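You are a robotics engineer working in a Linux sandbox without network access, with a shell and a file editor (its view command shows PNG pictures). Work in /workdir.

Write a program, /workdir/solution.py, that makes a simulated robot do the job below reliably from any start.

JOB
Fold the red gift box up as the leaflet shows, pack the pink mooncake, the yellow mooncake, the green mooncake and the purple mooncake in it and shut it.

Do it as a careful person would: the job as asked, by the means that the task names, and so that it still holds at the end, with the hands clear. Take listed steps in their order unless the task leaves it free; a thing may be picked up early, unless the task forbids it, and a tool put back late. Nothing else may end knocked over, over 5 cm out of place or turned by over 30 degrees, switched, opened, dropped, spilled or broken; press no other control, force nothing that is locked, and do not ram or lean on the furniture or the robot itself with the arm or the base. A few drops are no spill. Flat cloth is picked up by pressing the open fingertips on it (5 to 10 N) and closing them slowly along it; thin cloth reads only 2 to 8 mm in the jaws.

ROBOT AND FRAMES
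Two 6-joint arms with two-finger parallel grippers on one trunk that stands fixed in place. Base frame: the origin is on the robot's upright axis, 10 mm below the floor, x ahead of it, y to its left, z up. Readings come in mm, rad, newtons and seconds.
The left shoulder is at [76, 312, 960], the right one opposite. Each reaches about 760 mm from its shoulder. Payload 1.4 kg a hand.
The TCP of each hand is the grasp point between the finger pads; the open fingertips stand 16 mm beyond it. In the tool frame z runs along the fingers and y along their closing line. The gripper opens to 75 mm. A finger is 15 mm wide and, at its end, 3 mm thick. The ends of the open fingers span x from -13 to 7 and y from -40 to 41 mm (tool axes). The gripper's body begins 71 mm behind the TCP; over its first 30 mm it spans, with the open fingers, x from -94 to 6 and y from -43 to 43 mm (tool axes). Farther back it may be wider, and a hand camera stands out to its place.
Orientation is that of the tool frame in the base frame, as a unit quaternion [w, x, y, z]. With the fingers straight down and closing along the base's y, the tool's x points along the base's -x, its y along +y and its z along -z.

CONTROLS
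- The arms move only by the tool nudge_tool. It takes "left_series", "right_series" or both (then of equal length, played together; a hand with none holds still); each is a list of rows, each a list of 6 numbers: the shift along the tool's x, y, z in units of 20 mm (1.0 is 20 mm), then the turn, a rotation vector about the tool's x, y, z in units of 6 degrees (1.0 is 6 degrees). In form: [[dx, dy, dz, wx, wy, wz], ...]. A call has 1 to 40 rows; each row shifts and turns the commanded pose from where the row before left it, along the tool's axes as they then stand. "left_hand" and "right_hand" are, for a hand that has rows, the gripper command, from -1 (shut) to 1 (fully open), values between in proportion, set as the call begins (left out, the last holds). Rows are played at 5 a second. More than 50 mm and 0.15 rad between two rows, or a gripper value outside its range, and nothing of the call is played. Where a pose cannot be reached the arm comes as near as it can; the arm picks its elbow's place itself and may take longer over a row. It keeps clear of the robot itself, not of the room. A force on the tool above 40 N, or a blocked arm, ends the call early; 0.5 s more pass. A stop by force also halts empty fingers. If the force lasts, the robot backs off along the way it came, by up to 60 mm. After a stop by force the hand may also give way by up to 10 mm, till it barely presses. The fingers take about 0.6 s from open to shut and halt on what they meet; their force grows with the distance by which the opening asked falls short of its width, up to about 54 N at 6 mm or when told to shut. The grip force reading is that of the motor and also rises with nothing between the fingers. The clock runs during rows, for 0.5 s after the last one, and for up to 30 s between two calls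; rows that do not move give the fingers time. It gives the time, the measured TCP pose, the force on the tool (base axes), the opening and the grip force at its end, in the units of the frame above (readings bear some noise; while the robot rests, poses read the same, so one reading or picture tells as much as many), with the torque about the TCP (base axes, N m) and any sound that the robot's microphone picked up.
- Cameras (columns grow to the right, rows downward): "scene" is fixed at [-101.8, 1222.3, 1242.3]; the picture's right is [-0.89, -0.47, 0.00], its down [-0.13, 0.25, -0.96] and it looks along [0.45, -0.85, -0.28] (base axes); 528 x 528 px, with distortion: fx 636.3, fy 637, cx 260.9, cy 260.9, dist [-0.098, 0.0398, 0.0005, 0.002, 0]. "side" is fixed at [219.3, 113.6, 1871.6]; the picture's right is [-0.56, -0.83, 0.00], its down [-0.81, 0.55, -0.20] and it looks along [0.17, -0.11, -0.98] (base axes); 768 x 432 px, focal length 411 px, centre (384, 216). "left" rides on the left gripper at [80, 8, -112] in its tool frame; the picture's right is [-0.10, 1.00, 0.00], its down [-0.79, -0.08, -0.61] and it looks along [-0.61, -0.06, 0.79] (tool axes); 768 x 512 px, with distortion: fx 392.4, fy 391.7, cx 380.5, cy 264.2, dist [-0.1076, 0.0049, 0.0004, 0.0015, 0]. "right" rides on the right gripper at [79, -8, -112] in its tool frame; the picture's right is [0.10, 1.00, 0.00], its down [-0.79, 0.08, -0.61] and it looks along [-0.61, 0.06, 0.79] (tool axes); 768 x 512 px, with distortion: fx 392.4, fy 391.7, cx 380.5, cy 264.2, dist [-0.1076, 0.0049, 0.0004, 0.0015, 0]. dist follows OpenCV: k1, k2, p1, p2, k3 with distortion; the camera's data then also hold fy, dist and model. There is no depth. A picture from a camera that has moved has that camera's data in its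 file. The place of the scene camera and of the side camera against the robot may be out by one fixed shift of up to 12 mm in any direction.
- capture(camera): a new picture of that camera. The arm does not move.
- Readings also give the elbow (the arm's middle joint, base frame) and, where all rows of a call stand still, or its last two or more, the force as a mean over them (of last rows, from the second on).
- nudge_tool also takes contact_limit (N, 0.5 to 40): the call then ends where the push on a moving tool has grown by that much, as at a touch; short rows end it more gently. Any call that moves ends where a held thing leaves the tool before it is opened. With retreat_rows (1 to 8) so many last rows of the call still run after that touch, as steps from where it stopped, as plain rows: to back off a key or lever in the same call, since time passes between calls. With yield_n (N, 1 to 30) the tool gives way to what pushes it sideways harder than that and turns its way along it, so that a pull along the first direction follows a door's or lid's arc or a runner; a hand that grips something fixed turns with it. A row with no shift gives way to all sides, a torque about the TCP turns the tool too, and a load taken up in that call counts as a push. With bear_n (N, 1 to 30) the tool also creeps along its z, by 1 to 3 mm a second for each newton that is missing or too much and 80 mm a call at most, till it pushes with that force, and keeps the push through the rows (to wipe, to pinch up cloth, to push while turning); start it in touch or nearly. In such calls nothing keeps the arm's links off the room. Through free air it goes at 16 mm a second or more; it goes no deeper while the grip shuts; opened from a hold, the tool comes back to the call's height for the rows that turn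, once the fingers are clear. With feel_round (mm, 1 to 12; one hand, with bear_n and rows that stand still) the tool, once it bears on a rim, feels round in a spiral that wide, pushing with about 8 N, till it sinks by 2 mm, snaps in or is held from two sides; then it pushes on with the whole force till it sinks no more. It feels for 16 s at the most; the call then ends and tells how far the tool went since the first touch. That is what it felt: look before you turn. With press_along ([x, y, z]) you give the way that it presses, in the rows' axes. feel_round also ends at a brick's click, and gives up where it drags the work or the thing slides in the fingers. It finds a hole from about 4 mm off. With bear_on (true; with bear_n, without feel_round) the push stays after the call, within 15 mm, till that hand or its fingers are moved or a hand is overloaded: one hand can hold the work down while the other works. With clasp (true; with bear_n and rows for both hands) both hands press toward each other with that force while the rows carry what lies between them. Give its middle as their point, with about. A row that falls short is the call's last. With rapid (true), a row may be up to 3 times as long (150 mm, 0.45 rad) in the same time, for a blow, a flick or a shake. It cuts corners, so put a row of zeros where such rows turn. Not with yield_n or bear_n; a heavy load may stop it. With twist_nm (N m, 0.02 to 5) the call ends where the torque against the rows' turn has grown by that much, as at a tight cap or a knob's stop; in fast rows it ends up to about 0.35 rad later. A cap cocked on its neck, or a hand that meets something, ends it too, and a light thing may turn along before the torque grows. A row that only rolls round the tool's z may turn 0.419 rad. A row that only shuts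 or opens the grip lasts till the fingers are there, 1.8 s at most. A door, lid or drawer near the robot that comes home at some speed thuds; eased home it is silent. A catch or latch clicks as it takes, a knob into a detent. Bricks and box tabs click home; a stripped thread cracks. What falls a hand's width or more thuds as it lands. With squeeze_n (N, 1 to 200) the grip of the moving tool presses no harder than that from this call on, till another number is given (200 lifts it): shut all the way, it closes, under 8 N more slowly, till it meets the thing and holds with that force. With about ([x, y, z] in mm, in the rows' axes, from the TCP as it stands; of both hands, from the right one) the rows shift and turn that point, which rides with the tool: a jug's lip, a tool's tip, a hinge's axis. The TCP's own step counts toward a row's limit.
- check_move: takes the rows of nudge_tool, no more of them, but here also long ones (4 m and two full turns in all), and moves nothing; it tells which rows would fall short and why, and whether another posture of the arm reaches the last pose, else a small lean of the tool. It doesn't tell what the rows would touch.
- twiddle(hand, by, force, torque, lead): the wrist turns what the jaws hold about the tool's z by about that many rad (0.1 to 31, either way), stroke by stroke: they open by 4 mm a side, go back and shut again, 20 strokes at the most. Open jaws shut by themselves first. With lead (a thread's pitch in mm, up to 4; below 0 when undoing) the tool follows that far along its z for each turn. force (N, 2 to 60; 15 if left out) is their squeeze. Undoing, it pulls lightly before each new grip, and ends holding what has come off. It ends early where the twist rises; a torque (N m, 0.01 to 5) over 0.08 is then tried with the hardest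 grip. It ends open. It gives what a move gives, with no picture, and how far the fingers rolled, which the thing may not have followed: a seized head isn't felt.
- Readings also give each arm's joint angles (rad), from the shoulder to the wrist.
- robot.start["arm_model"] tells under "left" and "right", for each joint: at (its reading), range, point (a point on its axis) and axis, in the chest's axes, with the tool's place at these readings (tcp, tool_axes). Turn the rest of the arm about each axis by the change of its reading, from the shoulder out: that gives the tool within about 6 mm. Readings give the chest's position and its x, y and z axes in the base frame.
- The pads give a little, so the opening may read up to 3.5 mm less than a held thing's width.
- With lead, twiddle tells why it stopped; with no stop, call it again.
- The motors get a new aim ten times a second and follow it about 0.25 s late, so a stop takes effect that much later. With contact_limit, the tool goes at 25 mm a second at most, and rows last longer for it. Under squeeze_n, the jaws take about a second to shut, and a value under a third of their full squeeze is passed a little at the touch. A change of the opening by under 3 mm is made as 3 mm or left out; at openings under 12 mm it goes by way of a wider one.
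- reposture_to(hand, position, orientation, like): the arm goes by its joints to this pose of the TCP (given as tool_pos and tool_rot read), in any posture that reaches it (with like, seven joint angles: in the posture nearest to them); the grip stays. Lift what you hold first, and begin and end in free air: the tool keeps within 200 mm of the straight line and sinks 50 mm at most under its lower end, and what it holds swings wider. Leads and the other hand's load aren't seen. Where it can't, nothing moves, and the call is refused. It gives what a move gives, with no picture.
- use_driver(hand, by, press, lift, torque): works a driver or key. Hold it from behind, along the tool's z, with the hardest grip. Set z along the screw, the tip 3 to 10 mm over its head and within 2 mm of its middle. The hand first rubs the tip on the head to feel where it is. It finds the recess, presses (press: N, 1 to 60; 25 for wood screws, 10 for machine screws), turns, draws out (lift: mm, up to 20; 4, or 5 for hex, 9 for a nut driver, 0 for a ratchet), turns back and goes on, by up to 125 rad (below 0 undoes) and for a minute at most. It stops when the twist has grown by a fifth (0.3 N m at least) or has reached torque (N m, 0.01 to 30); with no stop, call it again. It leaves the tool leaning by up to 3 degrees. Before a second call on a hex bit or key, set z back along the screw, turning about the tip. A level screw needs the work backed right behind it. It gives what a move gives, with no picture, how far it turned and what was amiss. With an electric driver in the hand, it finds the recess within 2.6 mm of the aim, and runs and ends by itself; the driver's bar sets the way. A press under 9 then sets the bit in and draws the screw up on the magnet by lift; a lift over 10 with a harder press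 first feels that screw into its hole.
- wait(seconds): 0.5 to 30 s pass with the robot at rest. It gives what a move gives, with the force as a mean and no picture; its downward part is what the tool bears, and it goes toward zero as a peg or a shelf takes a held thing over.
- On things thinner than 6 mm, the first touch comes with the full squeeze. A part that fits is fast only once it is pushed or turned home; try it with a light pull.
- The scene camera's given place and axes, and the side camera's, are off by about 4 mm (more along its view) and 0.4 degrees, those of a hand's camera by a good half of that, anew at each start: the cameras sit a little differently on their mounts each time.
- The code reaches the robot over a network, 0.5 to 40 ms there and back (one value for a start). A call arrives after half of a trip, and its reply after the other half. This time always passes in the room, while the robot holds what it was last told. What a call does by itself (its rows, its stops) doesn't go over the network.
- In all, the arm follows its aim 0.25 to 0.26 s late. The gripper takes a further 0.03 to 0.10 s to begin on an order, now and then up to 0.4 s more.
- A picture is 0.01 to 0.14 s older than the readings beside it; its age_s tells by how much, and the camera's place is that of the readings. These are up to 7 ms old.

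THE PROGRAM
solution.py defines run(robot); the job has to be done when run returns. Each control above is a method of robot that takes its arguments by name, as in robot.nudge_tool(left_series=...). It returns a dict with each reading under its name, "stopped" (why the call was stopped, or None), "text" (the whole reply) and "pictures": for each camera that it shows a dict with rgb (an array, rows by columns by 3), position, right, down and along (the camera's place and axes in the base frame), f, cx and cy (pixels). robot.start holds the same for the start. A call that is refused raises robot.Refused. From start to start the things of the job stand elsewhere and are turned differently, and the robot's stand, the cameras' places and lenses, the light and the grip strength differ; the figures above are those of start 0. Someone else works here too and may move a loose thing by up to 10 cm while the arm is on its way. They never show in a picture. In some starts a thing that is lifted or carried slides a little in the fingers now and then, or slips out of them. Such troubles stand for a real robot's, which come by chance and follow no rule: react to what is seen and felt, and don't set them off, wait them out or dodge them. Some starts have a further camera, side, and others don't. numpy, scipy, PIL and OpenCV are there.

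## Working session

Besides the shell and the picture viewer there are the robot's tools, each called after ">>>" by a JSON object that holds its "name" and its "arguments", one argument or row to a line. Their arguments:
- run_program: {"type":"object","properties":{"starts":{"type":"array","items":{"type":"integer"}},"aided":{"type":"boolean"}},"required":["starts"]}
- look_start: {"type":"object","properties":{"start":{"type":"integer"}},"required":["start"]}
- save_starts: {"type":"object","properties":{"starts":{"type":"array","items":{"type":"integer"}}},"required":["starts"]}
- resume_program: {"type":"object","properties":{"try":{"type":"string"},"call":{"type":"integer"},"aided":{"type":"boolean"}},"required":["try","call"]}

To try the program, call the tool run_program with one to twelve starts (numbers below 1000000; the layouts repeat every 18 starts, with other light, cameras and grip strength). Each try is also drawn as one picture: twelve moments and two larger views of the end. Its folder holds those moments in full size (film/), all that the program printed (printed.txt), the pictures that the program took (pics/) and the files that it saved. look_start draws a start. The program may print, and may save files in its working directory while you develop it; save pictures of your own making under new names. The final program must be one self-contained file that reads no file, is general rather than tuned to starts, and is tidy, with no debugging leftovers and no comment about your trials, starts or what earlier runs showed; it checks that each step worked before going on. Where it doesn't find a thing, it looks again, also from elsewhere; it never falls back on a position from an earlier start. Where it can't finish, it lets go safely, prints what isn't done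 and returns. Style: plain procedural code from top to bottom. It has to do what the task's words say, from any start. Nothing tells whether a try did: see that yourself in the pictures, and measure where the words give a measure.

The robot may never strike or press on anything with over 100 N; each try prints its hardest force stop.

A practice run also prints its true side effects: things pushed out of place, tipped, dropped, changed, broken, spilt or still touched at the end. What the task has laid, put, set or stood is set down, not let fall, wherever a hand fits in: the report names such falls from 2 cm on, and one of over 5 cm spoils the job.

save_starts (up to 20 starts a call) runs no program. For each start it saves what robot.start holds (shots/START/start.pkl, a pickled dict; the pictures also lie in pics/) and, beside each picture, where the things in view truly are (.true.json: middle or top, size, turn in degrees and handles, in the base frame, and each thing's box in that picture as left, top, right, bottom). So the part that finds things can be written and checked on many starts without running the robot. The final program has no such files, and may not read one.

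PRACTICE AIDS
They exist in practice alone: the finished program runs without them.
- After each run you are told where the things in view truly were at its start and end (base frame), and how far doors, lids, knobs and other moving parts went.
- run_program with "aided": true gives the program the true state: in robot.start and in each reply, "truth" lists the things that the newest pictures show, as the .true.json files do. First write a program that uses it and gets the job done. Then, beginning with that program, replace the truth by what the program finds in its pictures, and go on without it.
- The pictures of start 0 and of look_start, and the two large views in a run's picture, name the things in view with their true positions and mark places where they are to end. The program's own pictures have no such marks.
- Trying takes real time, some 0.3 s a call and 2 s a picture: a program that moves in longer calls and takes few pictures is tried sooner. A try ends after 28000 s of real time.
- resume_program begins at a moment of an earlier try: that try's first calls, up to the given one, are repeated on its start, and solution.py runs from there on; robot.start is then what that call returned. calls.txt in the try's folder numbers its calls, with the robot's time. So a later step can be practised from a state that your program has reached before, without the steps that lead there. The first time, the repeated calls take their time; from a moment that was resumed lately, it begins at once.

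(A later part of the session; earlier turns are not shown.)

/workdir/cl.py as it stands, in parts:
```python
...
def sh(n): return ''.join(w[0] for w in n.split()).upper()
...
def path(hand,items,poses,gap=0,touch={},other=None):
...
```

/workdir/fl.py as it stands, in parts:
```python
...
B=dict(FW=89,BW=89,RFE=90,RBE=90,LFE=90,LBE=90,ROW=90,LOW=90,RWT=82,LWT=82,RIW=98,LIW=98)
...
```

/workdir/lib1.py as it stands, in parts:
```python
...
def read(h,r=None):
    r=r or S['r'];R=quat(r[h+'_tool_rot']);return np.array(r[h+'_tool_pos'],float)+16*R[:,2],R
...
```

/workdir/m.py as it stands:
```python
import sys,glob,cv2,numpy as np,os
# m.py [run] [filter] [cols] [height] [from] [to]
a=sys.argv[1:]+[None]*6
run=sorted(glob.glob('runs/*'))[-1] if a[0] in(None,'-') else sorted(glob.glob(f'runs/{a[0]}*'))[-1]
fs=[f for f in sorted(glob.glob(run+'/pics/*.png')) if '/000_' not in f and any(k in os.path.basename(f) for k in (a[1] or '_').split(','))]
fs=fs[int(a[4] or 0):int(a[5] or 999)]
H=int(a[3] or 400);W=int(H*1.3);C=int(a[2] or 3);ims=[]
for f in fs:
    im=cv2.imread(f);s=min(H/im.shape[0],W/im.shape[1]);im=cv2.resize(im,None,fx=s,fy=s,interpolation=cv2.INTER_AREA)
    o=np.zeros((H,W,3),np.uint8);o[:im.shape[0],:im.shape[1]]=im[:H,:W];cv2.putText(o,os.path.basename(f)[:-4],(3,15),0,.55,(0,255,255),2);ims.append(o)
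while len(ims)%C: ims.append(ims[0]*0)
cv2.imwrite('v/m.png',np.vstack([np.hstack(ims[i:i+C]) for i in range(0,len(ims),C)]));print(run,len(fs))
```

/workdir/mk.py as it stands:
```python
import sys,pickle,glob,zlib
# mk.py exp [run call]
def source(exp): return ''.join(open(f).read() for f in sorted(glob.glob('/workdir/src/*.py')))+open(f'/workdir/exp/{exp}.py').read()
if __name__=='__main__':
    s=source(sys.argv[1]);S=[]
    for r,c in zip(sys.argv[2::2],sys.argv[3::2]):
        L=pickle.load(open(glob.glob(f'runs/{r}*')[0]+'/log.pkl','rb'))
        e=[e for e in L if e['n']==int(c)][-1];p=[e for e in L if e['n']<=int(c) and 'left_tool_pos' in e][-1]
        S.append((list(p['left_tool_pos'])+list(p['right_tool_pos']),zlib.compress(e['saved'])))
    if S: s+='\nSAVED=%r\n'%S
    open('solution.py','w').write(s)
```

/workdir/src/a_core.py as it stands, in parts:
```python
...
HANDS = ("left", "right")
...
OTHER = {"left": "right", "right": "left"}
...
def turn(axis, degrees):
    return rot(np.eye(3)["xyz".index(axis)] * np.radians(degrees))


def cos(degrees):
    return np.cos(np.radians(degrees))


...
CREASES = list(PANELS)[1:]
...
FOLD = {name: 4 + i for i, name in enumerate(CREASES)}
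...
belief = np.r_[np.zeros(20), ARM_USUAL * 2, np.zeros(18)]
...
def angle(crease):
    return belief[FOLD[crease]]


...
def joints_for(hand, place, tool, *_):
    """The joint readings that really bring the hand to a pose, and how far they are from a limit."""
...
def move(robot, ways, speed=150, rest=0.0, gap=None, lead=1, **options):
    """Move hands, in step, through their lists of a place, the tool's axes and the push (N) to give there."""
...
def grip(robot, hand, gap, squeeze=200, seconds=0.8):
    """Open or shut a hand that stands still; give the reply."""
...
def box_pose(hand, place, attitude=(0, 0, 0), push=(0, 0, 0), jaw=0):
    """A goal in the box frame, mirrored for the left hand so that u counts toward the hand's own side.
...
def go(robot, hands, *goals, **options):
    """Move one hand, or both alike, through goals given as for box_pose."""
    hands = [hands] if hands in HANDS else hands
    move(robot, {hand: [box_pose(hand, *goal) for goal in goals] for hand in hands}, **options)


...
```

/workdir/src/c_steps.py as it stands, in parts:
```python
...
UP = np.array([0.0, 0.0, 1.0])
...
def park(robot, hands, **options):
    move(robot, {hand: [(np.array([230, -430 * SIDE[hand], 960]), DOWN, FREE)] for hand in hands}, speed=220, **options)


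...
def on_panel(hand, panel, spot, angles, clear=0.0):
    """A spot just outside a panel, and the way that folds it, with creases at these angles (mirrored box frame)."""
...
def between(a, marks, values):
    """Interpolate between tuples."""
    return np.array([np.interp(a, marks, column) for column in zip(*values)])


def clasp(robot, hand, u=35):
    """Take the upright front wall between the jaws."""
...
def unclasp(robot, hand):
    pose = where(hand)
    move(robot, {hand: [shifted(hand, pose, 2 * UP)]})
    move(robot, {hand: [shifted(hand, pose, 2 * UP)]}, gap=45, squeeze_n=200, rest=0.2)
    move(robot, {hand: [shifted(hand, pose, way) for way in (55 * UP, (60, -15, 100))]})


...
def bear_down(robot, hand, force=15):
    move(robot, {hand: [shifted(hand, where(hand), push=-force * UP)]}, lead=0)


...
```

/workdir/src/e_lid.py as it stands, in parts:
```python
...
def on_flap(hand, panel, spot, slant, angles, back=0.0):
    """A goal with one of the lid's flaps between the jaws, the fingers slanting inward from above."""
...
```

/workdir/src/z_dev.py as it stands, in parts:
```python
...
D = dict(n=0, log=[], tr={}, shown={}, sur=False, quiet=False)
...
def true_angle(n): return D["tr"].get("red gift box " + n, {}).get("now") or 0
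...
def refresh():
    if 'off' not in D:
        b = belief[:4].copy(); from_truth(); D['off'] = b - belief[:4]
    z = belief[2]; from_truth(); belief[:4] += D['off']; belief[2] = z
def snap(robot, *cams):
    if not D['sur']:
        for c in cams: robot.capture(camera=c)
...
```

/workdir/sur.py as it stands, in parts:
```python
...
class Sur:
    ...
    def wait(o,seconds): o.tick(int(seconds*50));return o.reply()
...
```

>>> {"name": "resume_program", "arguments": {
  "try": "065_start2",
  "call": 338,
  "aided": true
}}

```text
start 2: the program ran to its end; ended at 702 s after 43 calls; force stops 0; side effects: none; picture: runs/066_start2/film.png
truly, at the start (base frame, mm): red gift box middle [308.0, 19.0, 747.0], turned -83.0 degrees; pink mooncake middle [507.0, -232.0, 758.0], turned -104.0 degrees; red gift box inside top [312.0, 19.0, 749.0], turned -83.0 degrees; yellow mooncake middle [612.0, -121.0, 758.0], turned -147.0 degrees; green mooncake middle [393.0, 332.0, 758.0], turned -173.0 degrees; purple mooncake middle [520.0, 343.0, 758.0], turned 131.0 degrees; red gift box right wall top middle [326.0, -130.0, 747.0], turned to 0.0 degrees (shut 90.0, open 0.0); red gift box right outer wall middle [322.0, -98.0, 747.0], turned to 0.0 degrees (shut 90.0, open 0.0); red gift box right inner wall middle [330.0, -161.0, 747.0], turned to 0.0 degrees (shut 90.0, open 0.0); red gift box left inner wall middle [285.0, 199.0, 747.0], turned to 0.0 degrees (shut 90.0, open 0.0); red gift box left wall top middle [289.0, 168.0, 747.0], turned to 0.0 degrees (shut 90.0, open 0.0); red gift box right front ear middle [231.0, -105.0, 747.0], turned to -0.0 degrees (shut 90.0, open 0.0); red gift box left back ear middle [385.0, 143.0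, 747.0], turned to 0.0 degrees (shut 90.0, open 0.0); red gift box left outer wall middle [293.0, 136.0, 747.0], turned to 0.0 degrees (shut 90.0, open 0.0); red gift box right back ear middle [413.0, -82.0, 747.0], turned to 0.0 degrees (shut 90.0, open 0.0); red gift box front wall middle [216.0, 7.0, 747.0], turned to 0.0 degrees (shut 90.0, open 0.0)
truly, at the end (base frame, mm): red gift box middle [415.0, -11.0, 747.0], turned -91.0 degrees; pink mooncake middle [446.0, -42.0, 761.0], turned -87.0 degrees; red gift box inside top [419.0, -11.0, 749.0], turned -91.0 degrees; yellow mooncake middle [388.0, -40.0, 761.0], turned 179.0 degrees; green mooncake middle [444.0, 17.0, 761.0], turned 179.0 degrees; purple mooncake middle [385.0, 19.0, 761.0], turned 89.0 degrees; red gift box right wall top middle [414.0, -96.0, 806.0], turned to 81.6 degrees (shut 90.0, open 0.0); red gift box right lid wing middle [466.0, -101.0, 871.0], turned to 54.8 degrees (shut 90.0, open 0.0); red gift box left wall top middle [416.0, 75.0, 806.0], turned to 80.8 degrees (shut 90.0, open 0.0); red gift box right outer wall middle [414.0, -99.0, 777.0], turned to 89.6 degrees (shut 90.0, open 0.0); red gift box left lid wing middle [468.0, 78.0, 871.0], turned to 55.1 degrees (shut 90.0, open 0.0); red gift box right inner wall middle [414.0, -92.0, 778.0], turned to 97.7 degrees (shut 90.0, open 0.0); red gift box left outer wall middle [416.0, 78.0, 777.0], turned to 89.6 degrees (shut 90.0, open 0.0); red gift box left inner wall middle [416.0, 71.0, 778.0], turned to 98.4 degrees (shut 90.0, open 0.0)
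truly, parts that move: red gift box right wall top turns from 90 (shut) to 0 (open) degrees: 0 at the start, 0 to 81.6 on the way, 81.6 at the end; red gift box right outer wall turns from 90 (shut) to 0 (open) degrees: 0 at the start, 0 to 89.6 on the way, 89.6 at the end; red gift box right inner wall turns from 90 (shut) to 0 (open) degrees: 0 at the start, 0 to 97.7 on the way, 97.7 at the end; red gift box left inner wall turns from 90 (shut) to 0 (open) degrees: 0 at the start, 0 to 98.5 on the way, 98.4 at the end; red gift box left wall top turns from 90 (shut) to 0 (open) degrees: 0 at the start, 0 to 80.8 on the way, 80.8 at the end; red gift box right front ear turns from 90 (shut) to 0 (open) degrees: -0 at the start, -0 to 89.6 on the way, 89.6 at the end; red gift box left back ear turns from 90 (shut) to 0 (open) degrees: 0 at the start, 0 to 89.6 on the way, 89.6 at the end; red gift box left outer wall turns from 90 (shut) to 0 (open) degrees: 0 at the start, 0 to 89.6 on the way, 89.6 at the end
```

```bash
cd /workdir && ./o - "main|park"; python3 m.py - "" 5 330
```

```text
== runs/066_start2
339 clasp r(35 -65 70)e(0 -1 -2)F(0 1 1)g45.2/0 BL=767,77,879/-86 BW=89 FW=89 GM=439,16,761/178 L=-14 LBE=90 LFE=90 LIW=98 LLW=16 LOW=90 LWT=81 PM=380,18,761/89 PM=440,-43,761/-87 RBE=90 RFE=90 RGB=40
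340 clasp r(35 -65 30)e(2 -4 -3)F(1 0 2)g45.2/0   
341 clasp r(35 -64 30)e(-1 0 -2)F(1 -2 1)g5.6/0   
342 bear_do r(35 -64 28)e(1 -4 -2)F(1 -1 13)g2.6/27   
343 twist_f l(134 75 157)e(2 0 0)F(0 0 1)g39.6/0   
344 twist_f l(107 77 135)e(1 -2 0)F(0 1 1)g39.6/0   
345 grip l (0, 25, 1.2) (105 69 135) g2.6/24 GM=442,13,761/177 L=-4 PM=383,17,761/88 
346 twist_f l(72 27 132)e(0 1 2)F(2 -1 1)g2.4/23 L=4 LLW=100  
348 twist_f l(94 36 134)e(0 0 1)F(-1 0 -1)g2.4/23 L=2 LLW=59  
349 grip l (25,) (94 34 134) g25.4/0 L=-3 LLW=55 
350 twist_f l(200 -20 180)e(4 12 -1)F(1 -2 -1)g25.4/0   
351 unclasp r(36 -69 27)e(-2 4 0)F(4 -2 3)g2.8/27   
352 unclasp r(36 -69 27)e(-3 -1 0)F(1 -2 3)g45.2/0 YM=384,-41,761/178  
353 unclasp r(96 -84 125)e(-5 4 1)F(-1 0 0)g45.2/0   
355 clasp l(35 -65 70)e(1 1 -1)F(0 1 1)g45.4/0   
356 clasp l(35 -65 30)e(3 -3 -2)F(0 0 1)g45.4/0   
357 clasp l(35 -64 30)e(1 1 -1)F(1 -1 0)g2.6/36 PM=443,-44,761/-89 RGB=413,-12,747/-92  
358 bear_do l(36 -64 29)e(2 -3 -3)F(-1 1 13)g2.8/26   
359 twist_f r(137 68 156)e(1 -1 1)F(1 0 0)g40.2/0   
360 twist_f r(108 67 136)e(0 -3 -1)F(1 0 2)g40.2/0   
361 grip r (0, 25, 1.2) (108 64 133) g2.4/26 L=0 
362 twist_f r(72 25 131)e(-1 0 -1)F(2 1 0)g2.4/27 GM=444,16,761/178 L=6 RLW=100 YM=387,-40,761/179  
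364 twist_f r(94 33 134)e(0 -1 -2)F(-2 1 -3)g2.4/27 L=3 RLW=59  
365 grip r (25,) (93 30 132) g25.4/0 L=-1 RLW=55 
366 twist_f r(200 -20 180)e(2 10 -2)F(0 -2 -1)g25.4/0 BW=91  
367 twist_f r(77 62 211)e(1 -1 1)F(0 3 0)g40.4/0   
368 twist_f r(45 62 198)e(0 -4 1)F(0 0 0)g40.4/0   
369 grip r (0, 25, 1.2) (45 60 197) g2.4/27 TF=2 
370 twist_f r(45 80 178)e(-2 -6 -1)F(1 -3 5)g2.4/26 BW=86 L=-8 PM=446,-42,761/-87 TF=89  
372 twist_f r(45 66 190)e(-1 -2 -1)F(0 -1 -3)g2.4/26 BW=89 L=-4 TF=54  
373 grip r (25,) (44 62 188) g25.4/0 TF=49 
374 twist_f r(200 -20 180)e(-1 -2 -3)F(-1 -4 -1)g25.4/0   
375 unclasp l(38 -68 28)e(-2 4 1)F(3 0 3)g2.8/26   
376 unclasp l(38 -68 28)e(2 0 -1)F(1 -1 0)g45.0/0   
377 unclasp l(98 -83 126)e(-1 5 2)F(-2 2 1)g45.0/0   
END t=0 BL=767,77,879/-86 BW=93 FW=90 GM=444,17,761/179 L=-11 LBE=90 LFE=90 LIW=98 LLW=55 LOW=90 LWT=81 PM=385,19,761/89 PM=446,-42,761/-87 RBE=90 RFE=90 RGB=415,-11,747/-91 RIW=98 RLW=55 ROW=90 RWT=8
runs/066_start2 6
```

View /workdir/v/m.png

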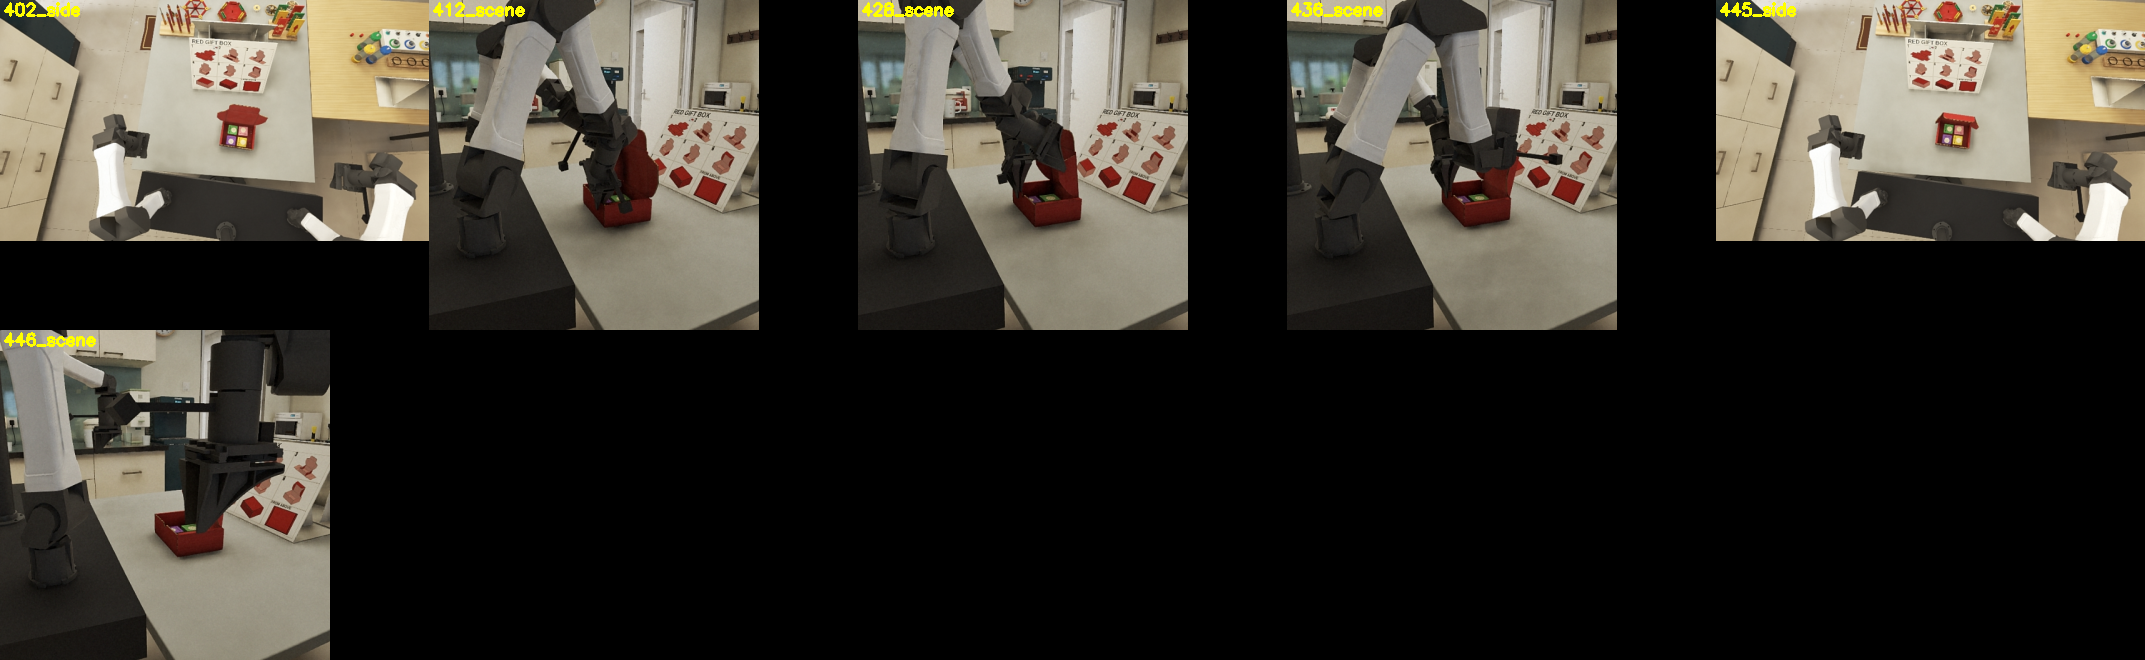

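```bash
cd /workdir
cat >> src/e_lid.py <<'E'


def lower_lid(robot):
    def wing(hand, lid, a, force=0.0, clear=4):
        name = hand + " lid wing"
        place, normal = on_panel(hand, name, (108, 210), {"lid": lid, name: a}, clear)
        return box_pose(hand, place, (90, 62, 0), force * (normal + [0, -0.3 * cos(lid), -0.5]))
    def both(*stages, **options):
        move(robot, {hand: [wing(hand, *stage) for stage in stages] for hand in HANDS}, **options)
    start = angle("lid")
    go(robot, HANDS, ((220, 0, 150), (80, 50, 0)), gap=0)
    both((start, 50, 0, 20), rest=0.2)
    both((start, 55, 0.5), (start + 3, 70, 2), (5, 85, 3), (10, 94, 3.5), speed=40)
    both(*[(lid, 94, 3.5) for lid in (20, 30, 40, 50, 58)], speed=40, rest=2)
    snap(robot, 'scene', 'left')
    both((56, 90, 1), (56, 90, 0, 25), speed=40)
    go(robot, HANDS, ((220, 0, 150), (80, 50, 0)))
E
cat > exp/h2.py <<'E'
def main(robot):
    refresh(); D['split']=['both']
    lower_lid(robot)
    snap(robot,'side','scene','left','right')
E
python3 mk.py h2 066 381
```

```text
(no output)
```

>>> {"name": "resume_program", "arguments": {
  "try": "066_start2",
  "call": 381,
  "aided": true
}}

```text
start 2: the program ran to its end; ended at 723 s after 20 calls; force stops 0; side effects: none; picture: runs/067_start2/film.png
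truly, at the start (base frame, mm): red gift box middle [308.0, 19.0, 747.0], turned -83.0 degrees; pink mooncake middle [507.0, -232.0, 758.0], turned -104.0 degrees; red gift box inside top [312.0, 19.0, 749.0], turned -83.0 degrees; yellow mooncake middle [612.0, -121.0, 758.0], turned -147.0 degrees; green mooncake middle [393.0, 332.0, 758.0], turned -173.0 degrees; purple mooncake middle [520.0, 343.0, 758.0], turned 131.0 degrees; red gift box right wall top middle [326.0, -130.0, 747.0], turned to 0.0 degrees (shut 90.0, open 0.0); red gift box right outer wall middle [322.0, -98.0, 747.0], turned to 0.0 degrees (shut 90.0, open 0.0); red gift box right inner wall middle [330.0, -161.0, 747.0], turned to 0.0 degrees (shut 90.0, open 0.0); red gift box left inner wall middle [285.0, 199.0, 747.0], turned to 0.0 degrees (shut 90.0, open 0.0); red gift box left wall top middle [289.0, 168.0, 747.0], turned to 0.0 degrees (shut 90.0, open 0.0); red gift box right front ear middle [231.0, -105.0, 747.0], turned to -0.0 degrees (shut 90.0, open 0.0); red gift box left back ear middle [385.0, 143.0, 747.0], turned to 0.0 degrees (shut 90.0, open 0.0); red gift box left outer wall middle [293.0, 136.0, 747.0], turned to 0.0 degrees (shut 90.0, open 0.0); red gift box right back ear middle [413.0, -82.0, 747.0], turned to 0.0 degrees (shut 90.0, open 0.0); red gift box front wall middle [216.0, 7.0, 747.0], turned to 0.0 degrees (shut 90.0, open 0.0)
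truly, at the end (base frame, mm): red gift box middle [323.0, -8.0, 747.0], turned -92.0 degrees; pink mooncake middle [355.0, -40.0, 761.0], turned -89.0 degrees; red gift box inside top [327.0, -9.0, 749.0], turned -92.0 degrees; yellow mooncake middle [297.0, -38.0, 761.0], turned 178.0 degrees; green mooncake middle [355.0, 19.0, 761.0], turned 178.0 degrees; purple mooncake middle [295.0, 22.0, 761.0], turned 88.0 degrees; red gift box left lid wing middle [367.0, 80.0, 868.0], turned to 55.2 degrees (shut 90.0, open 0.0); red gift box right lid wing middle [362.0, -99.0, 868.0], turned to 54.9 degrees (shut 90.0, open 0.0); red gift box left wall top middle [326.0, 77.0, 806.0], turned to 80.8 degrees (shut 90.0, open 0.0); red gift box right wall top middle [321.0, -94.0, 806.0], turned to 81.5 degrees (shut 90.0, open 0.0); red gift box left outer wall middle [326.0, 80.0, 777.0], turned to 89.6 degrees (shut 90.0, open 0.0); red gift box right outer wall middle [321.0, -97.0, 777.0], turned to 89.6 degrees (shut 90.0, open 0.0); red gift box left inner wall middle [326.0, 73.0, 778.0], turned to 98.4 degrees (shut 90.0, open 0.0); red gift box right inner wall middle [321.0, -90.0, 778.0], turned to 97.7 degrees (shut 90.0, open 0.0); red gift box left front ear middle [291.0, 78.0, 775.0], turned to 89.6 degrees (shut 90.0, open 0.0); red gift box lid middle [382.0, -10.0, 868.0], turned to 2.5 degrees (shut 90.0, open 0.0)
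truly, parts that move: red gift box right wall top turns from 90 (shut) to 0 (open) degrees: 0 at the start, 0 to 81.6 on the way, 81.5 at the end; red gift box right outer wall turns from 90 (shut) to 0 (open) degrees: 0 at the start, 0 to 89.6 on the way, 89.6 at the end; red gift box right inner wall turns from 90 (shut) to 0 (open) degrees: 0 at the start, 0 to 97.7 on the way, 97.7 at the end; red gift box left inner wall turns from 90 (shut) to 0 (open) degrees: 0 at the start, 0 to 98.5 on the way, 98.4 at the end; red gift box left wall top turns from 90 (shut) to 0 (open) degrees: 0 at the start, 0 to 80.8 on the way, 80.8 at the end; red gift box right front ear turns from 90 (shut) to 0 (open) degrees: -0 at the start, -0 to 89.6 on the way, 89.6 at the end; red gift box left back ear turns from 90 (shut) to 0 (open) degrees: 0 at the start, 0 to 0 on the way, 0 at the end; red gift box left outer wall turns from 90 (shut) to 0 (open) degrees: 0 at the start, 0 to 89.6 on the way, 89.6 at the end
```

```bash
cd /workdir && ./o - "main|park"; python3 m.py - "" 4 300
```

```text
== runs/067_start2
382 lower_l l(220 0 150)e(4 -2 -4)F(-1 -2 0) r(220 0 150)e(2 -5 -3)F(-1 -2 -1) BL=767,77,879/-86 BW=90 FW=90 GM=444,17,761/179 L=-4 LBE=90 LFE=90 LIW=98 LLW=55 LOW=90 LWT=81 PM=385,19,761/89 PM=446,-4
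383 both l(112 60 148)e(0 3 1)F(0 -1 0) r(112 60 148)e(0 -3 -2)F(-1 -3 -1)   
384 move l(98 48 149)e(1 -4 -3)F(1 3 0) r(98 48 149)e(-1 -4 -2)F(1 3 1) L=0  
385 move l(92 39 148)e(-1 -8 -6)F(2 3 -1) r(92 39 148)e(-2 -8 -6)F(1 4 0) L=10 LLW=59 RLW=59  
386 move l(84 27 145)e(-3 -9 -7)F(1 4 0) r(84 27 145)e(-3 -10 -6)F(1 3 1) GM=422,17,761/178 L=12 LLW=56 PM=362,20,761/88 PM=422,-42,761/-88 RGB=392,-10,747/-92 RLW=56 YM=364,-39,761/178  
387 move l(79 20 141)e(2 -6 -9)F(3 3 0) r(79 20 141)e(0 -7 -7)F(4 3 0) GM=413,18,761/178 L=10 PM=353,21,761/89 PM=414,-41,761/-88 RGB=383,-10,747/-92 YM=355,-38,761/179  
388 move l(79 6 132)e(2 -6 -9)F(4 3 0) r(79 6 132)e(0 -8 -8)F(4 2 1) GM=397,18,761/178 PM=337,21,761/88 PM=397,-40,761/-88 RGB=366,-9,747/-92 YM=339,-38,761/178  
389 move l(79 -5 121)e(2 -6 -8)F(4 3 0) r(79 -5 121)e(0 -7 -8)F(3 3 0) GM=382,18,761/178 PM=323,21,761/88 PM=383,-40,761/-88 RGB=351,-9,747/-92 YM=325,-38,761/178  
390 move l(79 -15 108)e(2 -6 -7)F(3 3 -2) r(79 -15 108)e(0 -7 -6)F(3 3 -1) GM=370,18,761/178 L=8 PM=311,21,761/89 PM=371,-40,761/-88 RGB=339,-9,747/-92 YM=313,-38,761/179  
391 move l(79 -22 93)e(2 -5 -5)F(4 0 0) r(79 -22 93)e(0 -6 -5)F(4 0 2) GM=361,19,761/178 L=7 PM=301,22,761/88 PM=362,-41,761/-88 RGB=330,-9,747/-92 YM=303,-38,761/178  
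392 move l(79 -26 81)e(2 -5 -5)F(3 0 1) r(79 -26 81)e(0 -5 -6)F(3 1 1) GM=355,19,761/178 L=5 PM=295,22,761/88 PM=356,-40,761/-89 RGB=323,-8,747/-92 YM=297,-38,761/178  
395 move l(82 -25 84)e(1 -3 -7)F(0 0 -2) r(82 -25 84)e(-1 -4 -7)F(-1 0 -3) BW=91 L=2  
396 move l(103 -25 84)e(1 2 -2)F(-2 -1 -2) r(103 -25 84)e(-1 0 -2)F(0 -1 -2)   
397 lower_l l(220 0 150)e(0 7 1)F(-1 -2 0) r(220 0 150)e(-3 6 0)F(-2 -3 1)   
END t=0 BL=767,77,879/-86 BW=91 FW=90 GM=355,19,761/178 L=2 LBE=90 LFE=90 LIW=98 LLW=55 LOW=90 LWT=81 PM=295,22,761/88 PM=355,-40,761/-89 RBE=90 RFE=90 RGB=323,-8,747/-92 RIW=98 RLW=55 ROW=90 RWT=82 T
runs/067_start2 7
```

View /workdir/v/m.png

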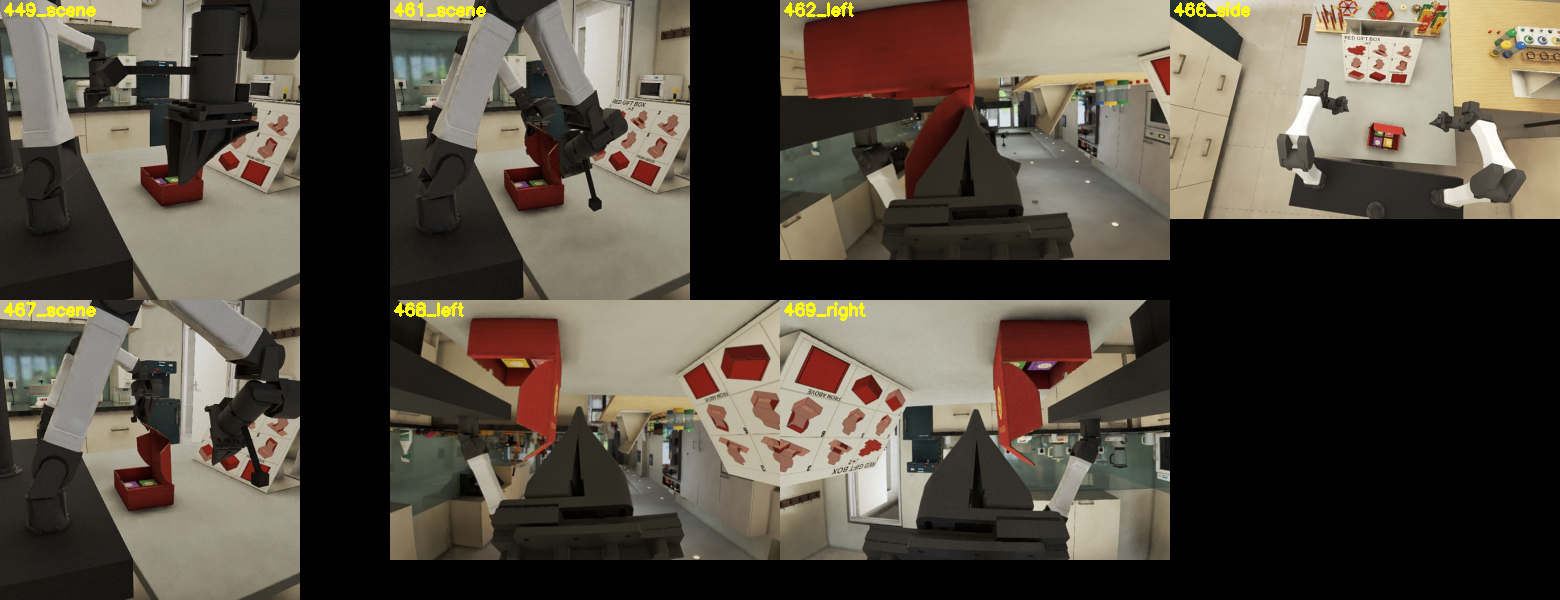

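```bash
cd /workdir
python3 - <<'E'
s=open('src/e_lid.py').read()
s=s[:s.index('def lower_lid')]+'''def set_wing(robot, hand, gap):
    def jaws(u, ahead, force=0.0):
        return on_panel(hand, "lid", (u, 185), {}, -ahead)[0], (90, 77, 0), (-force, 0, 0)
    go(robot, hand, ((220, 30, 150), (80, 60, 0)), jaws(120, 5), gap=46, rest=0.2)
    go(robot, hand, jaws(95, 5, 1), jaws(70, 7, 3), jaws(50, 12, 3), jaws(35, 14, 2), speed=50)
    grip(robot, hand, gap)
    go(robot, hand, jaws(33, gap / 2, 1), speed=50, rest=4)
    snap(robot, hand)
    grip(robot, hand, 60)
    go(robot, hand, jaws(70, 20), jaws(125, 20), ((220, 30, 150), (80, 60, 0)), speed=100)
'''
open('src/e_lid.py','w').write(s)
E
cat > exp/h2.py <<'E'
def main(robot):
    refresh(); D['split']=['set_wing']
    for h in HANDS:
        o=OTHER[h]
        clasp(robot,o);bear_down(robot,o);refresh()
        set_wing(robot,h,23);refresh()
        unclasp(robot,o);go(robot,o,((220,-30,150),(60,35,10)));refresh()
    park(robot,HANDS)
    robot.wait(seconds=20)
    snap(robot,'side')
E
python3 mk.py h2 066 381
```

```text
(no output)
```

>>> {"name": "resume_program", "arguments": {
  "try": "066_start2",
  "call": 381,
  "aided": true
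}}

```text
start 2: the program ran to its end; ended at 791 s after 49 calls; force stops 0; side effects: none; picture: runs/068_start2/film.png
truly, at the start (base frame, mm): red gift box middle [308.0, 19.0, 747.0], turned -83.0 degrees; pink mooncake middle [507.0, -232.0, 758.0], turned -104.0 degrees; red gift box inside top [312.0, 19.0, 749.0], turned -83.0 degrees; yellow mooncake middle [612.0, -121.0, 758.0], turned -147.0 degrees; green mooncake middle [393.0, 332.0, 758.0], turned -173.0 degrees; purple mooncake middle [520.0, 343.0, 758.0], turned 131.0 degrees; red gift box right wall top middle [326.0, -130.0, 747.0], turned to 0.0 degrees (shut 90.0, open 0.0); red gift box right outer wall middle [322.0, -98.0, 747.0], turned to 0.0 degrees (shut 90.0, open 0.0); red gift box right inner wall middle [330.0, -161.0, 747.0], turned to 0.0 degrees (shut 90.0, open 0.0); red gift box left inner wall middle [285.0, 199.0, 747.0], turned to 0.0 degrees (shut 90.0, open 0.0); red gift box left wall top middle [289.0, 168.0, 747.0], turned to 0.0 degrees (shut 90.0, open 0.0); red gift box right front ear middle [231.0, -105.0, 747.0], turned to -0.0 degrees (shut 90.0, open 0.0); red gift box left back ear middle [385.0, 143.0, 747.0], turned to 0.0 degrees (shut 90.0, open 0.0); red gift box left outer wall middle [293.0, 136.0, 747.0], turned to 0.0 degrees (shut 90.0, open 0.0); red gift box right back ear middle [413.0, -82.0, 747.0], turned to 0.0 degrees (shut 90.0, open 0.0); red gift box front wall middle [216.0, 7.0, 747.0], turned to 0.0 degrees (shut 90.0, open 0.0)
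truly, at the end (base frame, mm): red gift box middle [420.0, -15.0, 747.0], turned -92.0 degrees; pink mooncake middle [447.0, -50.0, 761.0], turned -90.0 degrees; red gift box inside top [424.0, -15.0, 749.0], turned -92.0 degrees; yellow mooncake middle [392.0, -44.0, 761.0], turned 177.0 degrees; green mooncake middle [450.0, 11.0, 761.0], turned 177.0 degrees; purple mooncake middle [390.0, 15.0, 761.0], turned 88.0 degrees; red gift box right front ear middle [381.0, -99.0, 775.0], turned to 89.6 degrees (shut 90.0, open 0.0); red gift box right wall top middle [416.0, -100.0, 806.0], turned to 81.5 degrees (shut 90.0, open 0.0); red gift box right lid wing middle [464.0, -100.0, 871.0], turned to 73.6 degrees (shut 90.0, open 0.0); red gift box right outer wall middle [416.0, -103.0, 777.0], turned to 89.6 degrees (shut 90.0, open 0.0); red gift box right inner wall middle [417.0, -96.0, 778.0], turned to 97.7 degrees (shut 90.0, open 0.0); red gift box left wall top middle [423.0, 70.0, 806.0], turned to 80.8 degrees (shut 90.0, open 0.0); red gift box left lid wing middle [470.0, 67.0, 871.0], turned to 72.1 degrees (shut 90.0, open 0.0); red gift box left outer wall middle [423.0, 73.0, 777.0], turned to 89.6 degrees (shut 90.0, open 0.0); red gift box right back ear middle [452.0, -101.0, 775.0], turned to 89.6 degrees (shut 90.0, open 0.0)
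truly, parts that move: red gift box right wall top turns from 90 (shut) to 0 (open) degrees: 0 at the start, 0 to 81.6 on the way, 81.5 at the end; red gift box right outer wall turns from 90 (shut) to 0 (open) degrees: 0 at the start, 0 to 89.6 on the way, 89.6 at the end; red gift box right inner wall turns from 90 (shut) to 0 (open) degrees: 0 at the start, 0 to 97.7 on the way, 97.7 at the end; red gift box left inner wall turns from 90 (shut) to 0 (open) degrees: 0 at the start, 0 to 98.4 on the way, 98.4 at the end; red gift box left wall top turns from 90 (shut) to 0 (open) degrees: 0 at the start, 0 to 80.8 on the way, 80.8 at the end; red gift box right front ear turns from 90 (shut) to 0 (open) degrees: -0 at the start, -0 to 89.6 on the way, 89.6 at the end; red gift box left back ear turns from 90 (shut) to 0 (open) degrees: 0 at the start, 0 to 89.6 on the way, 89.6 at the end; red gift box left outer wall turns from 90 (shut) to 0 (open) degrees: 0 at the start, 0 to 89.6 on the way, 89.6 at the end
```

```bash
cd /workdir && ./o - "main|park|clasp" | sed -E 's/[GPY]M=[^ ]* //g'
```

```text
== runs/068_start2
385 bear_do r(35 -65 28)e(1 -3 -2)F(0 1 17)g2.6/27   
386 move l(220 30 150)e(4 -1 -5)F(-1 -3 0)g45.0/0   
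387 move l(120 65 122)e(1 -1 -2)F(0 0 2)g45.0/0   
388 move l(95 65 122)e(1 -5 -3)F(3 2 -1)g45.0/0 LLW=68  
389 move l(70 63 123)e(-1 -4 -3)F(2 2 -1)g45.0/0 LLW=110  
390 move l(50 58 123)e(-1 -4 -3)F(2 2 -1)g45.0/0 LLW=133  
391 move l(35 56 123)e(-2 -7 -3)F(2 2 0)g45.2/1 LLW=123  
392 grip l (23,) (27 52 120) g37.4/46 L=0 LLW=132 RGB=419,-14,748/-94 
395 set_win l(22 56 120)e(0 0 0)F(0 -1 -1)g21.8/3 LLW=157 TF=34  
397 grip l (60,) (21 56 120) g59.6/0 L=-3 LLW=110 TF=38 
398 move l(70 50 124)e(1 4 -2)F(-2 1 -1)g59.6/0 LLW=75  
399 move l(125 50 124)e(1 4 0)F(-1 -4 1)g59.6/0 LLW=72  
400 move l(220 30 150)e(-2 2 0)F(0 1 -2)g59.6/0   
408 bear_do l(35 -64 31)e(2 -3 -3)F(-2 0 13)g2.8/27   
409 move r(220 30 150)e(4 3 -5)F(-1 -2 0)g44.4/0   
410 move r(120 63 122)e(0 -1 -2)F(1 1 1)g44.4/0   
411 move r(95 63 122)e(0 -3 -2)F(1 2 -1)g44.4/0 RLW=65  
412 move r(70 61 123)e(-1 -3 -2)F(3 2 -2)g44.4/0 RLW=108  
413 move r(50 56 123)e(-2 -4 -1)F(2 3 -1)g44.4/0 RLW=131  
414 move r(35 54 123)e(-2 -6 -2)F(1 1 0)g44.6/1 RGB=419,-11,747/-93 RLW=123  
415 grip r (23,) (23 53 122) g23.8/7 L=-1 RGB=420,-15,749/-92t1 RLW=154 TF=34 
418 set_win r(22 54 121)e(0 0 0)F(1 0 -1)g23.2/2 RLW=156  
420 grip r (60,) (21 54 121) g60.0/0 L=-3 RLW=109 TF=38 
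421 move r(70 48 123)e(0 4 -2)F(0 0 -1)g60.0/0 RLW=74  
422 move r(125 48 123)e(1 3 -1)F(-2 -3 0)g60.0/0   
423 move r(220 30 150)e(-3 3 0)F(-1 0 -1)g60.0/0   
END t=0 BL=767,77,879/-86 BW=90 FW=90 L=-4 LBE=90 LFE=90 LIW=98 LLW=72 LOW=90 LWT=81 RBE=90 RFE=90 RGB=420,-15,747/-92 RIW=98 RLW=74 ROW=90 RWT=82
```

```bash
cd /workdir
cat >> src/e_lid.py <<'E'


def lower_lid(robot, hand):
    name = "tuck flap"
    def flap(lid, a, back=0.0, down=0.0):
        return *on_flap(hand, name, (45, 268), 75, {"lid": lid, name: a}, back)[:2], -down * UP
    lid, a = angle("lid"), angle(name)
    move(robot, {hand: [box_pose(hand, (220, 0, 170), (60, 40, 10)), flap(lid, a, 70), flap(lid, a, 40)]}, gap=30, rest=0.2)
    move(robot, {hand: [flap(lid, a)]}, speed=70)
    grip(robot, hand, 0, 25, 1.2)
    move(robot, {hand: [flap(lid, min(50, 95 - lid), 0, 3) for lid in (10, 20, 30, 40, 50, 58)]}, speed=50, rest=2)
    snap(robot, 'scene', hand)
    move(robot, {hand: [flap(lid, 45, 0, 0) for lid in (45, 35)]}, speed=50)
    grip(robot, hand, 25)
    move(robot, {hand: [flap(35, 45, 60), box_pose(hand, (200, -20, 180), (60, 40, 20))]})
E
cat > exp/h2.py <<'E'
def main(robot):
    refresh(); D['split']=['lower_lid']
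    lower_lid(robot,'right')
    snap(robot,'right')
E
tail -1 runs/068*/calls.txt; python3 mk.py h2 068 430
```

```text
430 790.5 s capture
```

>>> {"name": "resume_program", "arguments": {
  "try": "068_start2",
  "call": 430,
  "aided": true
}}

```text
start 2: the program ran to its end; ended at 804 s after 7 calls; force stops 0; side effects: giftbox flap is still touched; picture: runs/069_start2/film.png
truly, at the start (base frame, mm): red gift box middle [308.0, 19.0, 747.0], turned -83.0 degrees; pink mooncake middle [507.0, -232.0, 758.0], turned -104.0 degrees; red gift box inside top [312.0, 19.0, 749.0], turned -83.0 degrees; yellow mooncake middle [612.0, -121.0, 758.0], turned -147.0 degrees; green mooncake middle [393.0, 332.0, 758.0], turned -173.0 degrees; purple mooncake middle [520.0, 343.0, 758.0], turned 131.0 degrees; red gift box right wall top middle [326.0, -130.0, 747.0], turned to 0.0 degrees (shut 90.0, open 0.0); red gift box right outer wall middle [322.0, -98.0, 747.0], turned to 0.0 degrees (shut 90.0, open 0.0); red gift box right inner wall middle [330.0, -161.0, 747.0], turned to 0.0 degrees (shut 90.0, open 0.0); red gift box left inner wall middle [285.0, 199.0, 747.0], turned to 0.0 degrees (shut 90.0, open 0.0); red gift box left wall top middle [289.0, 168.0, 747.0], turned to 0.0 degrees (shut 90.0, open 0.0); red gift box right front ear middle [231.0, -105.0, 747.0], turned to -0.0 degrees (shut 90.0, open 0.0); red gift box left back ear middle [385.0, 143.0, 747.0], turned to 0.0 degrees (shut 90.0, open 0.0); red gift box left outer wall middle [293.0, 136.0, 747.0], turned to 0.0 degrees (shut 90.0, open 0.0); red gift box right back ear middle [413.0, -82.0, 747.0], turned to 0.0 degrees (shut 90.0, open 0.0); red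 gift box front wall middle [216.0, 7.0, 747.0], turned to 0.0 degrees (shut 90.0, open 0.0)
truly, at the end (base frame, mm): red gift box middle [417.0, -17.0, 747.0], turned -93.0 degrees; pink mooncake middle [444.0, -53.0, 761.0], turned -91.0 degrees; red gift box inside top [421.0, -18.0, 749.0], turned -93.0 degrees; yellow mooncake middle [388.0, -46.0, 761.0], turned 177.0 degrees; green mooncake middle [447.0, 8.0, 761.0], turned 176.0 degrees; purple mooncake middle [388.0, 13.0, 761.0], turned 87.0 degrees; red gift box tuck flap middle [410.0, -17.0, 928.0], turned to 54.0 degrees (shut 90.0, open 0.0); red gift box right lid wing middle [433.0, -101.0, 858.0], turned to 73.6 degrees (shut 90.0, open 0.0); red gift box lid middle [457.0, -20.0, 864.0], turned to 20.3 degrees (shut 90.0, open 0.0); red gift box right wall top middle [412.0, -103.0, 806.0], turned to 81.5 degrees (shut 90.0, open 0.0); red gift box right inner wall middle [413.0, -99.0, 778.0], turned to 97.7 degrees (shut 90.0, open 0.0); red gift box right outer wall middle [412.0, -106.0, 777.0], turned to 89.6 degrees (shut 90.0, open 0.0); red gift box left lid wing middle [442.0, 65.0, 858.0], turned to 72.1 degrees (shut 90.0, open 0.0); red gift box front wall middle [353.0, -14.0, 776.0], turned to 89.6 degrees (shut 90.0, open 0.0); red gift box back wall middle [480.0, -21.0, 777.0], turned to 91.0 degrees (shut 90.0, open 0.0); red gift box left wall top middle [421.0, 68.0, 806.0], turned to 81.1 degrees (shut 90.0, open 0.0)
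truly, parts that move: red gift box right wall top turns from 90 (shut) to 0 (open) degrees: 0 at the start, 0 to 81.6 on the way, 81.5 at the end; red gift box right outer wall turns from 90 (shut) to 0 (open) degrees: 0 at the start, 0 to 89.6 on the way, 89.6 at the end; red gift box right inner wall turns from 90 (shut) to 0 (open) degrees: 0 at the start, 0 to 97.7 on the way, 97.7 at the end; red gift box left inner wall turns from 90 (shut) to 0 (open) degrees: 0 at the start, 0 to 98.4 on the way, 98.4 at the end; red gift box left wall top turns from 90 (shut) to 0 (open) degrees: 0 at the start, 0 to 81.1 on the way, 81.1 at the end; red gift box right front ear turns from 90 (shut) to 0 (open) degrees: -0 at the start, -0 to -0 on the way, -0 at the end; red gift box left back ear turns from 90 (shut) to 0 (open) degrees: 0 at the start, 0 to 89.6 on the way, 89.6 at the end; red gift box left outer wall turns from 90 (shut) to 0 (open) degrees: 0 at the start, 0 to 89.6 on the way, 89.6 at the end
```

```bash
cd /workdir && ./o - "main|park|clasp" | sed -E 's/[GPY]M=[^ ]* //g'
```

```text
== runs/069_start2
431 move r(220 0 170)e(4 -3 -3)F(-1 -2 0)g30.0/0 BL=767,77,879/-86 BW=90 FW=90 L=-4 LBE=90 LFE=90 LIW=98 LLW=72 LOW=90 LWT=81 RBE=90 RFE=90 RGB=42
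432 move r(113 52 210)e(3 0 -4)F(1 0 1)g30.0/0   
433 move r(84 56 204)e(0 0 1)F(0 0 2)g30.0/0   
434 lower_l r(45 62 195)e(1 -2 -1)F(1 -3 0)g30.0/0   
435 grip r (0, 25, 1.2) (45 62 194) g2.4/27 L=-6 
436 move r(45 10 184)e(0 -1 -4)F(0 1 4)g2.4/27 L=15 TF=49  
437 move r(45 -11 174)e(1 3 -2)F(0 2 4)g2.4/28 L=20 RGB=417,-17,747/-93 TF=54  
437 move r(45 -11 174)e(1 3 -2)F(0 2 4)g2.4/28LIM-0.32   
UNFINISHED the right hand cannot reach far enough
END t=804 BL=767,77,879/-86 BW=91 FW=90 L=20 LBE=90 LFE=90 LIW=98 LLW=72 LOW=90 LWT=81 RBE=90 RFE=90 RGB=417,-17,747/-93 RIW=98 RLW=74 ROW=90 RWT=8
```

```bash
cd /workdir && cat > t.py <<'E'
from fl import *
for flip in (0,1):
  for sl in (0,20,40,60,75,90,105,120):
    o=[]
    for L,T in ((0,0),(15,0),(0,45),(-10,90),(10,90),(20,40),(35,40),(50,40),(50,90)):
        m=[]
        for ps in [(412,0,-90),(400,-30,-95),(420,30,-85)]:
            belief[:4]=ps[0],ps[1],740,ps[2]
            p,R,_=on_flap('right','tuck flap',(45,272),sl,dict(B,L=L,TF=T))
            m.append(joints_for('right',p,R@turn('z',180*flip))[1])
        o.append('%5.2f'%min(m))
    print(flip,'%3d'%sl,*o)
E
python3 t.py
```

```text
0   0 -0.69  0.12  0.96  0.58 -0.50  0.68  0.41 -0.14 -1.37
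0  20 -0.31  0.57  0.94  0.36 -0.56  0.58  0.34 -0.46 -1.35
0  40  0.09  0.87  0.74  0.19 -0.65  0.38  0.14 -0.78 -1.36
0  60  0.49  0.61  0.64  0.12 -0.59  0.30 -0.09 -0.92 -1.31
0  75  0.28  0.34  0.41  0.11 -0.43  0.34 -0.17 -0.80 -1.16
0  90  0.12  0.14  0.14  0.06 -0.16 -0.00 -0.28 -0.59 -0.64
0 105 -0.82 -1.07 -2.01 -1.53 -0.52 -1.65 -1.28 -0.56 -0.56
0 120 -1.11 -1.37 -2.03 -1.53 -1.13 -1.56 -1.17 -0.73  0.02
1   0 -0.31 -0.11 -0.08  0.29 -0.72 -0.10  0.01 -0.54 -1.60
1  20  0.08  0.04  0.12  0.22 -0.71  0.15  0.11 -0.85 -1.54
1  40  0.15  0.12  0.22  0.18 -0.58  0.26  0.00 -0.88 -1.45
1  60  0.12  0.11  0.24  0.23 -0.34  0.29 -0.02 -0.62 -1.26
1  75 -0.11 -0.06  0.16  0.29 -0.13  0.24  0.01 -0.40 -0.95
1  90 -1.07 -0.84 -0.31  0.11  0.12 -0.05 -0.08 -0.22 -0.19
1 105 -0.85 -1.01 -2.51 -1.83 -0.94 -2.09 -1.73 -0.99  0.16
1 120 -1.04 -1.20 -2.26 -1.57 -1.13 -2.00 -1.67 -1.27  0.35
```

```bash
cd /workdir && cat > t.py <<'E'
from fl import *
B.update(RLW=85,LLW=85)
def setb(a):
    for n in CREASES: belief[FOLD[n]]=a.get(sh(n),0)
P=[(412,0,-90),(400,-30,-95),(420,30,-85)]
for L,T,r,att in ((-8,45,32,(40,35,15)),(15,58,32,(30,28,15)),(30,58,35,(20,22,18)),(45,60,40,(15,20,22)),(52,80,38,(10,20,35)),(55,100,32,(10,20,48)),(58,112,28,(10,20,56)),(66,112,26,(10,20,60)),(74,106,22,(10,20,60))):
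    a=dict(B,L=L,TF=T);setb(a)
    p=on_panel('right','tuck flap',(20,246.3+r),{},5)[0]
    y=(on_panel('left','lid',(45,190),{},5)[0],(90,55,-10))
    path('right',[((p,att),a)],P,0,{'TF':20},other=(y,0) if L>44 else None)
    if L>44: print('      Y',end='');path('left',[(y,a)],P,0,{'L':20})
E
python3 t.py
```

```text
[ 20.  70. 211.] [40 35 15] 23 fing~TF m0.30
[ 20.   6. 195.] [30 28 15] 29 fing~TF m0.72
[ 20. -30. 175.] [20 22 18] 27 fing~L m0.86
[ 20. -61. 144.] [15 20 22] 27 fing~L m0.98
      Y[ 45.  22. 112.] [ 90  55 -10] 12 fing~LLW m0.57
[ 20. -63. 117.] [10 20 35] 13 chest m0.73
      Y[ 45.  16. 106.] [ 90  55 -10] 13 fing~LLW m0.57
[ 20. -53. 106.] [10 20 48] -5 chest m0.59
      Y[ 45.  14. 104.] [ 90  55 -10] 14 fing~LLW m0.57
[ 20. -49. 101.] [10 20 56] -2 chest m0.52
      Y[ 45.  11. 101.] [ 90  55 -10] 14 fing~LLW m0.57
[ 20. -53.  86.] [10 20 60] -6 chest m0.47
      Y[45.  6. 93.] [ 90  55 -10] 15 fing~LLW m0.57
[ 20. -59.  74.] [10 20 60] -11 chest m0.46
      Y[45.  2. 84.] [ 90  55 -10] 16 fing~LLW m0.57
```

```bash
cd /workdir && python3 - <<'E'
s=open('src/e_lid.py').read()
s=s[:s.index('def lower_lid')]+'''def shut_lid(robot, hand):
    other = OTHER[hand]
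    def on_tuck(lid, a, radius, force=0.0, clear=4):
        place, normal = on_panel(hand, "tuck flap", (15, 246.3 + radius), {"lid": lid, "tuck flap": a}, clear)
        attitude = between(lid + a, (37, 75, 105, 132, 175), ((40, 35, 15), (30, 28, 15), (15, 20, 22), (5, 15, 35), (0, 10, 54)))
        return box_pose(hand, place, attitude, force * normal)
    def on_lid(lid, force=0.0, clear=5, v=190):
        place, normal = on_panel(other, "lid", (45, v), {"lid": lid}, clear)
        return box_pose(other, place, (90, 55, -10), force * normal)
    lid, a = angle("lid"), angle("tuck flap")
    move(robot, {hand: [box_pose(hand, (150, 20, 240), (50, 40, 15)), on_tuck(lid, a, 42, 0, 24)]}, gap=0, rest=0.2)
    move(robot, {hand: [on_tuck(lid, a, 32)] + [on_tuck(b, a + 12, 32, 2) for b in (10, 20, 28, 36, 45, 52)]}, speed=50)
    if true_angle('lid') < 40: return
    move(robot, {other: [box_pose(other, (180, 20, 150), (80, 50, 0)), on_lid(52, 0, 25)]}, gap=0, rest=0.2)
    move(robot, {other: [on_lid(52), on_lid(54, 4)]}, speed=35)
    stages = (54, 80, 38, 3, 5), (56, 100, 33, 5, 7), (58, 112, 29, 6, 9), (66, 112, 26, 6, 9), (74, 106, 22, 5, 8), (78, 95, 16, 0, 6)
    move(robot, {hand: [on_tuck(*stage[:4]) for stage in stages], other: [on_lid(stage[0], stage[4]) for stage in stages]}, speed=35)
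    snap(robot, other, hand)
    move(robot, {hand: [on_tuck(78, 95, 10, 0, 30)]})
    move(robot, {other: [on_lid(88, 6, 5, 200), on_lid(90, 10, 5, 215)]}, speed=35, rest=5)
    move(robot, {other: [on_lid(88, 0, 5, 215), on_lid(88, 0, 40, 215)]}, speed=35)
    go(robot, HANDS, ((200, -50, 140), (60, 40, 10)))
'''
open('src/e_lid.py','w').write(s)
E
cat > exp/h2.py <<'E'
def main(robot):
    refresh(); D['split']=['shut_lid']
    shut_lid(robot,'right')
    robot.wait(seconds=20)
    snap(robot,'right','scene')
E
python3 mk.py h2 068 430
```

```text
(no output)
```

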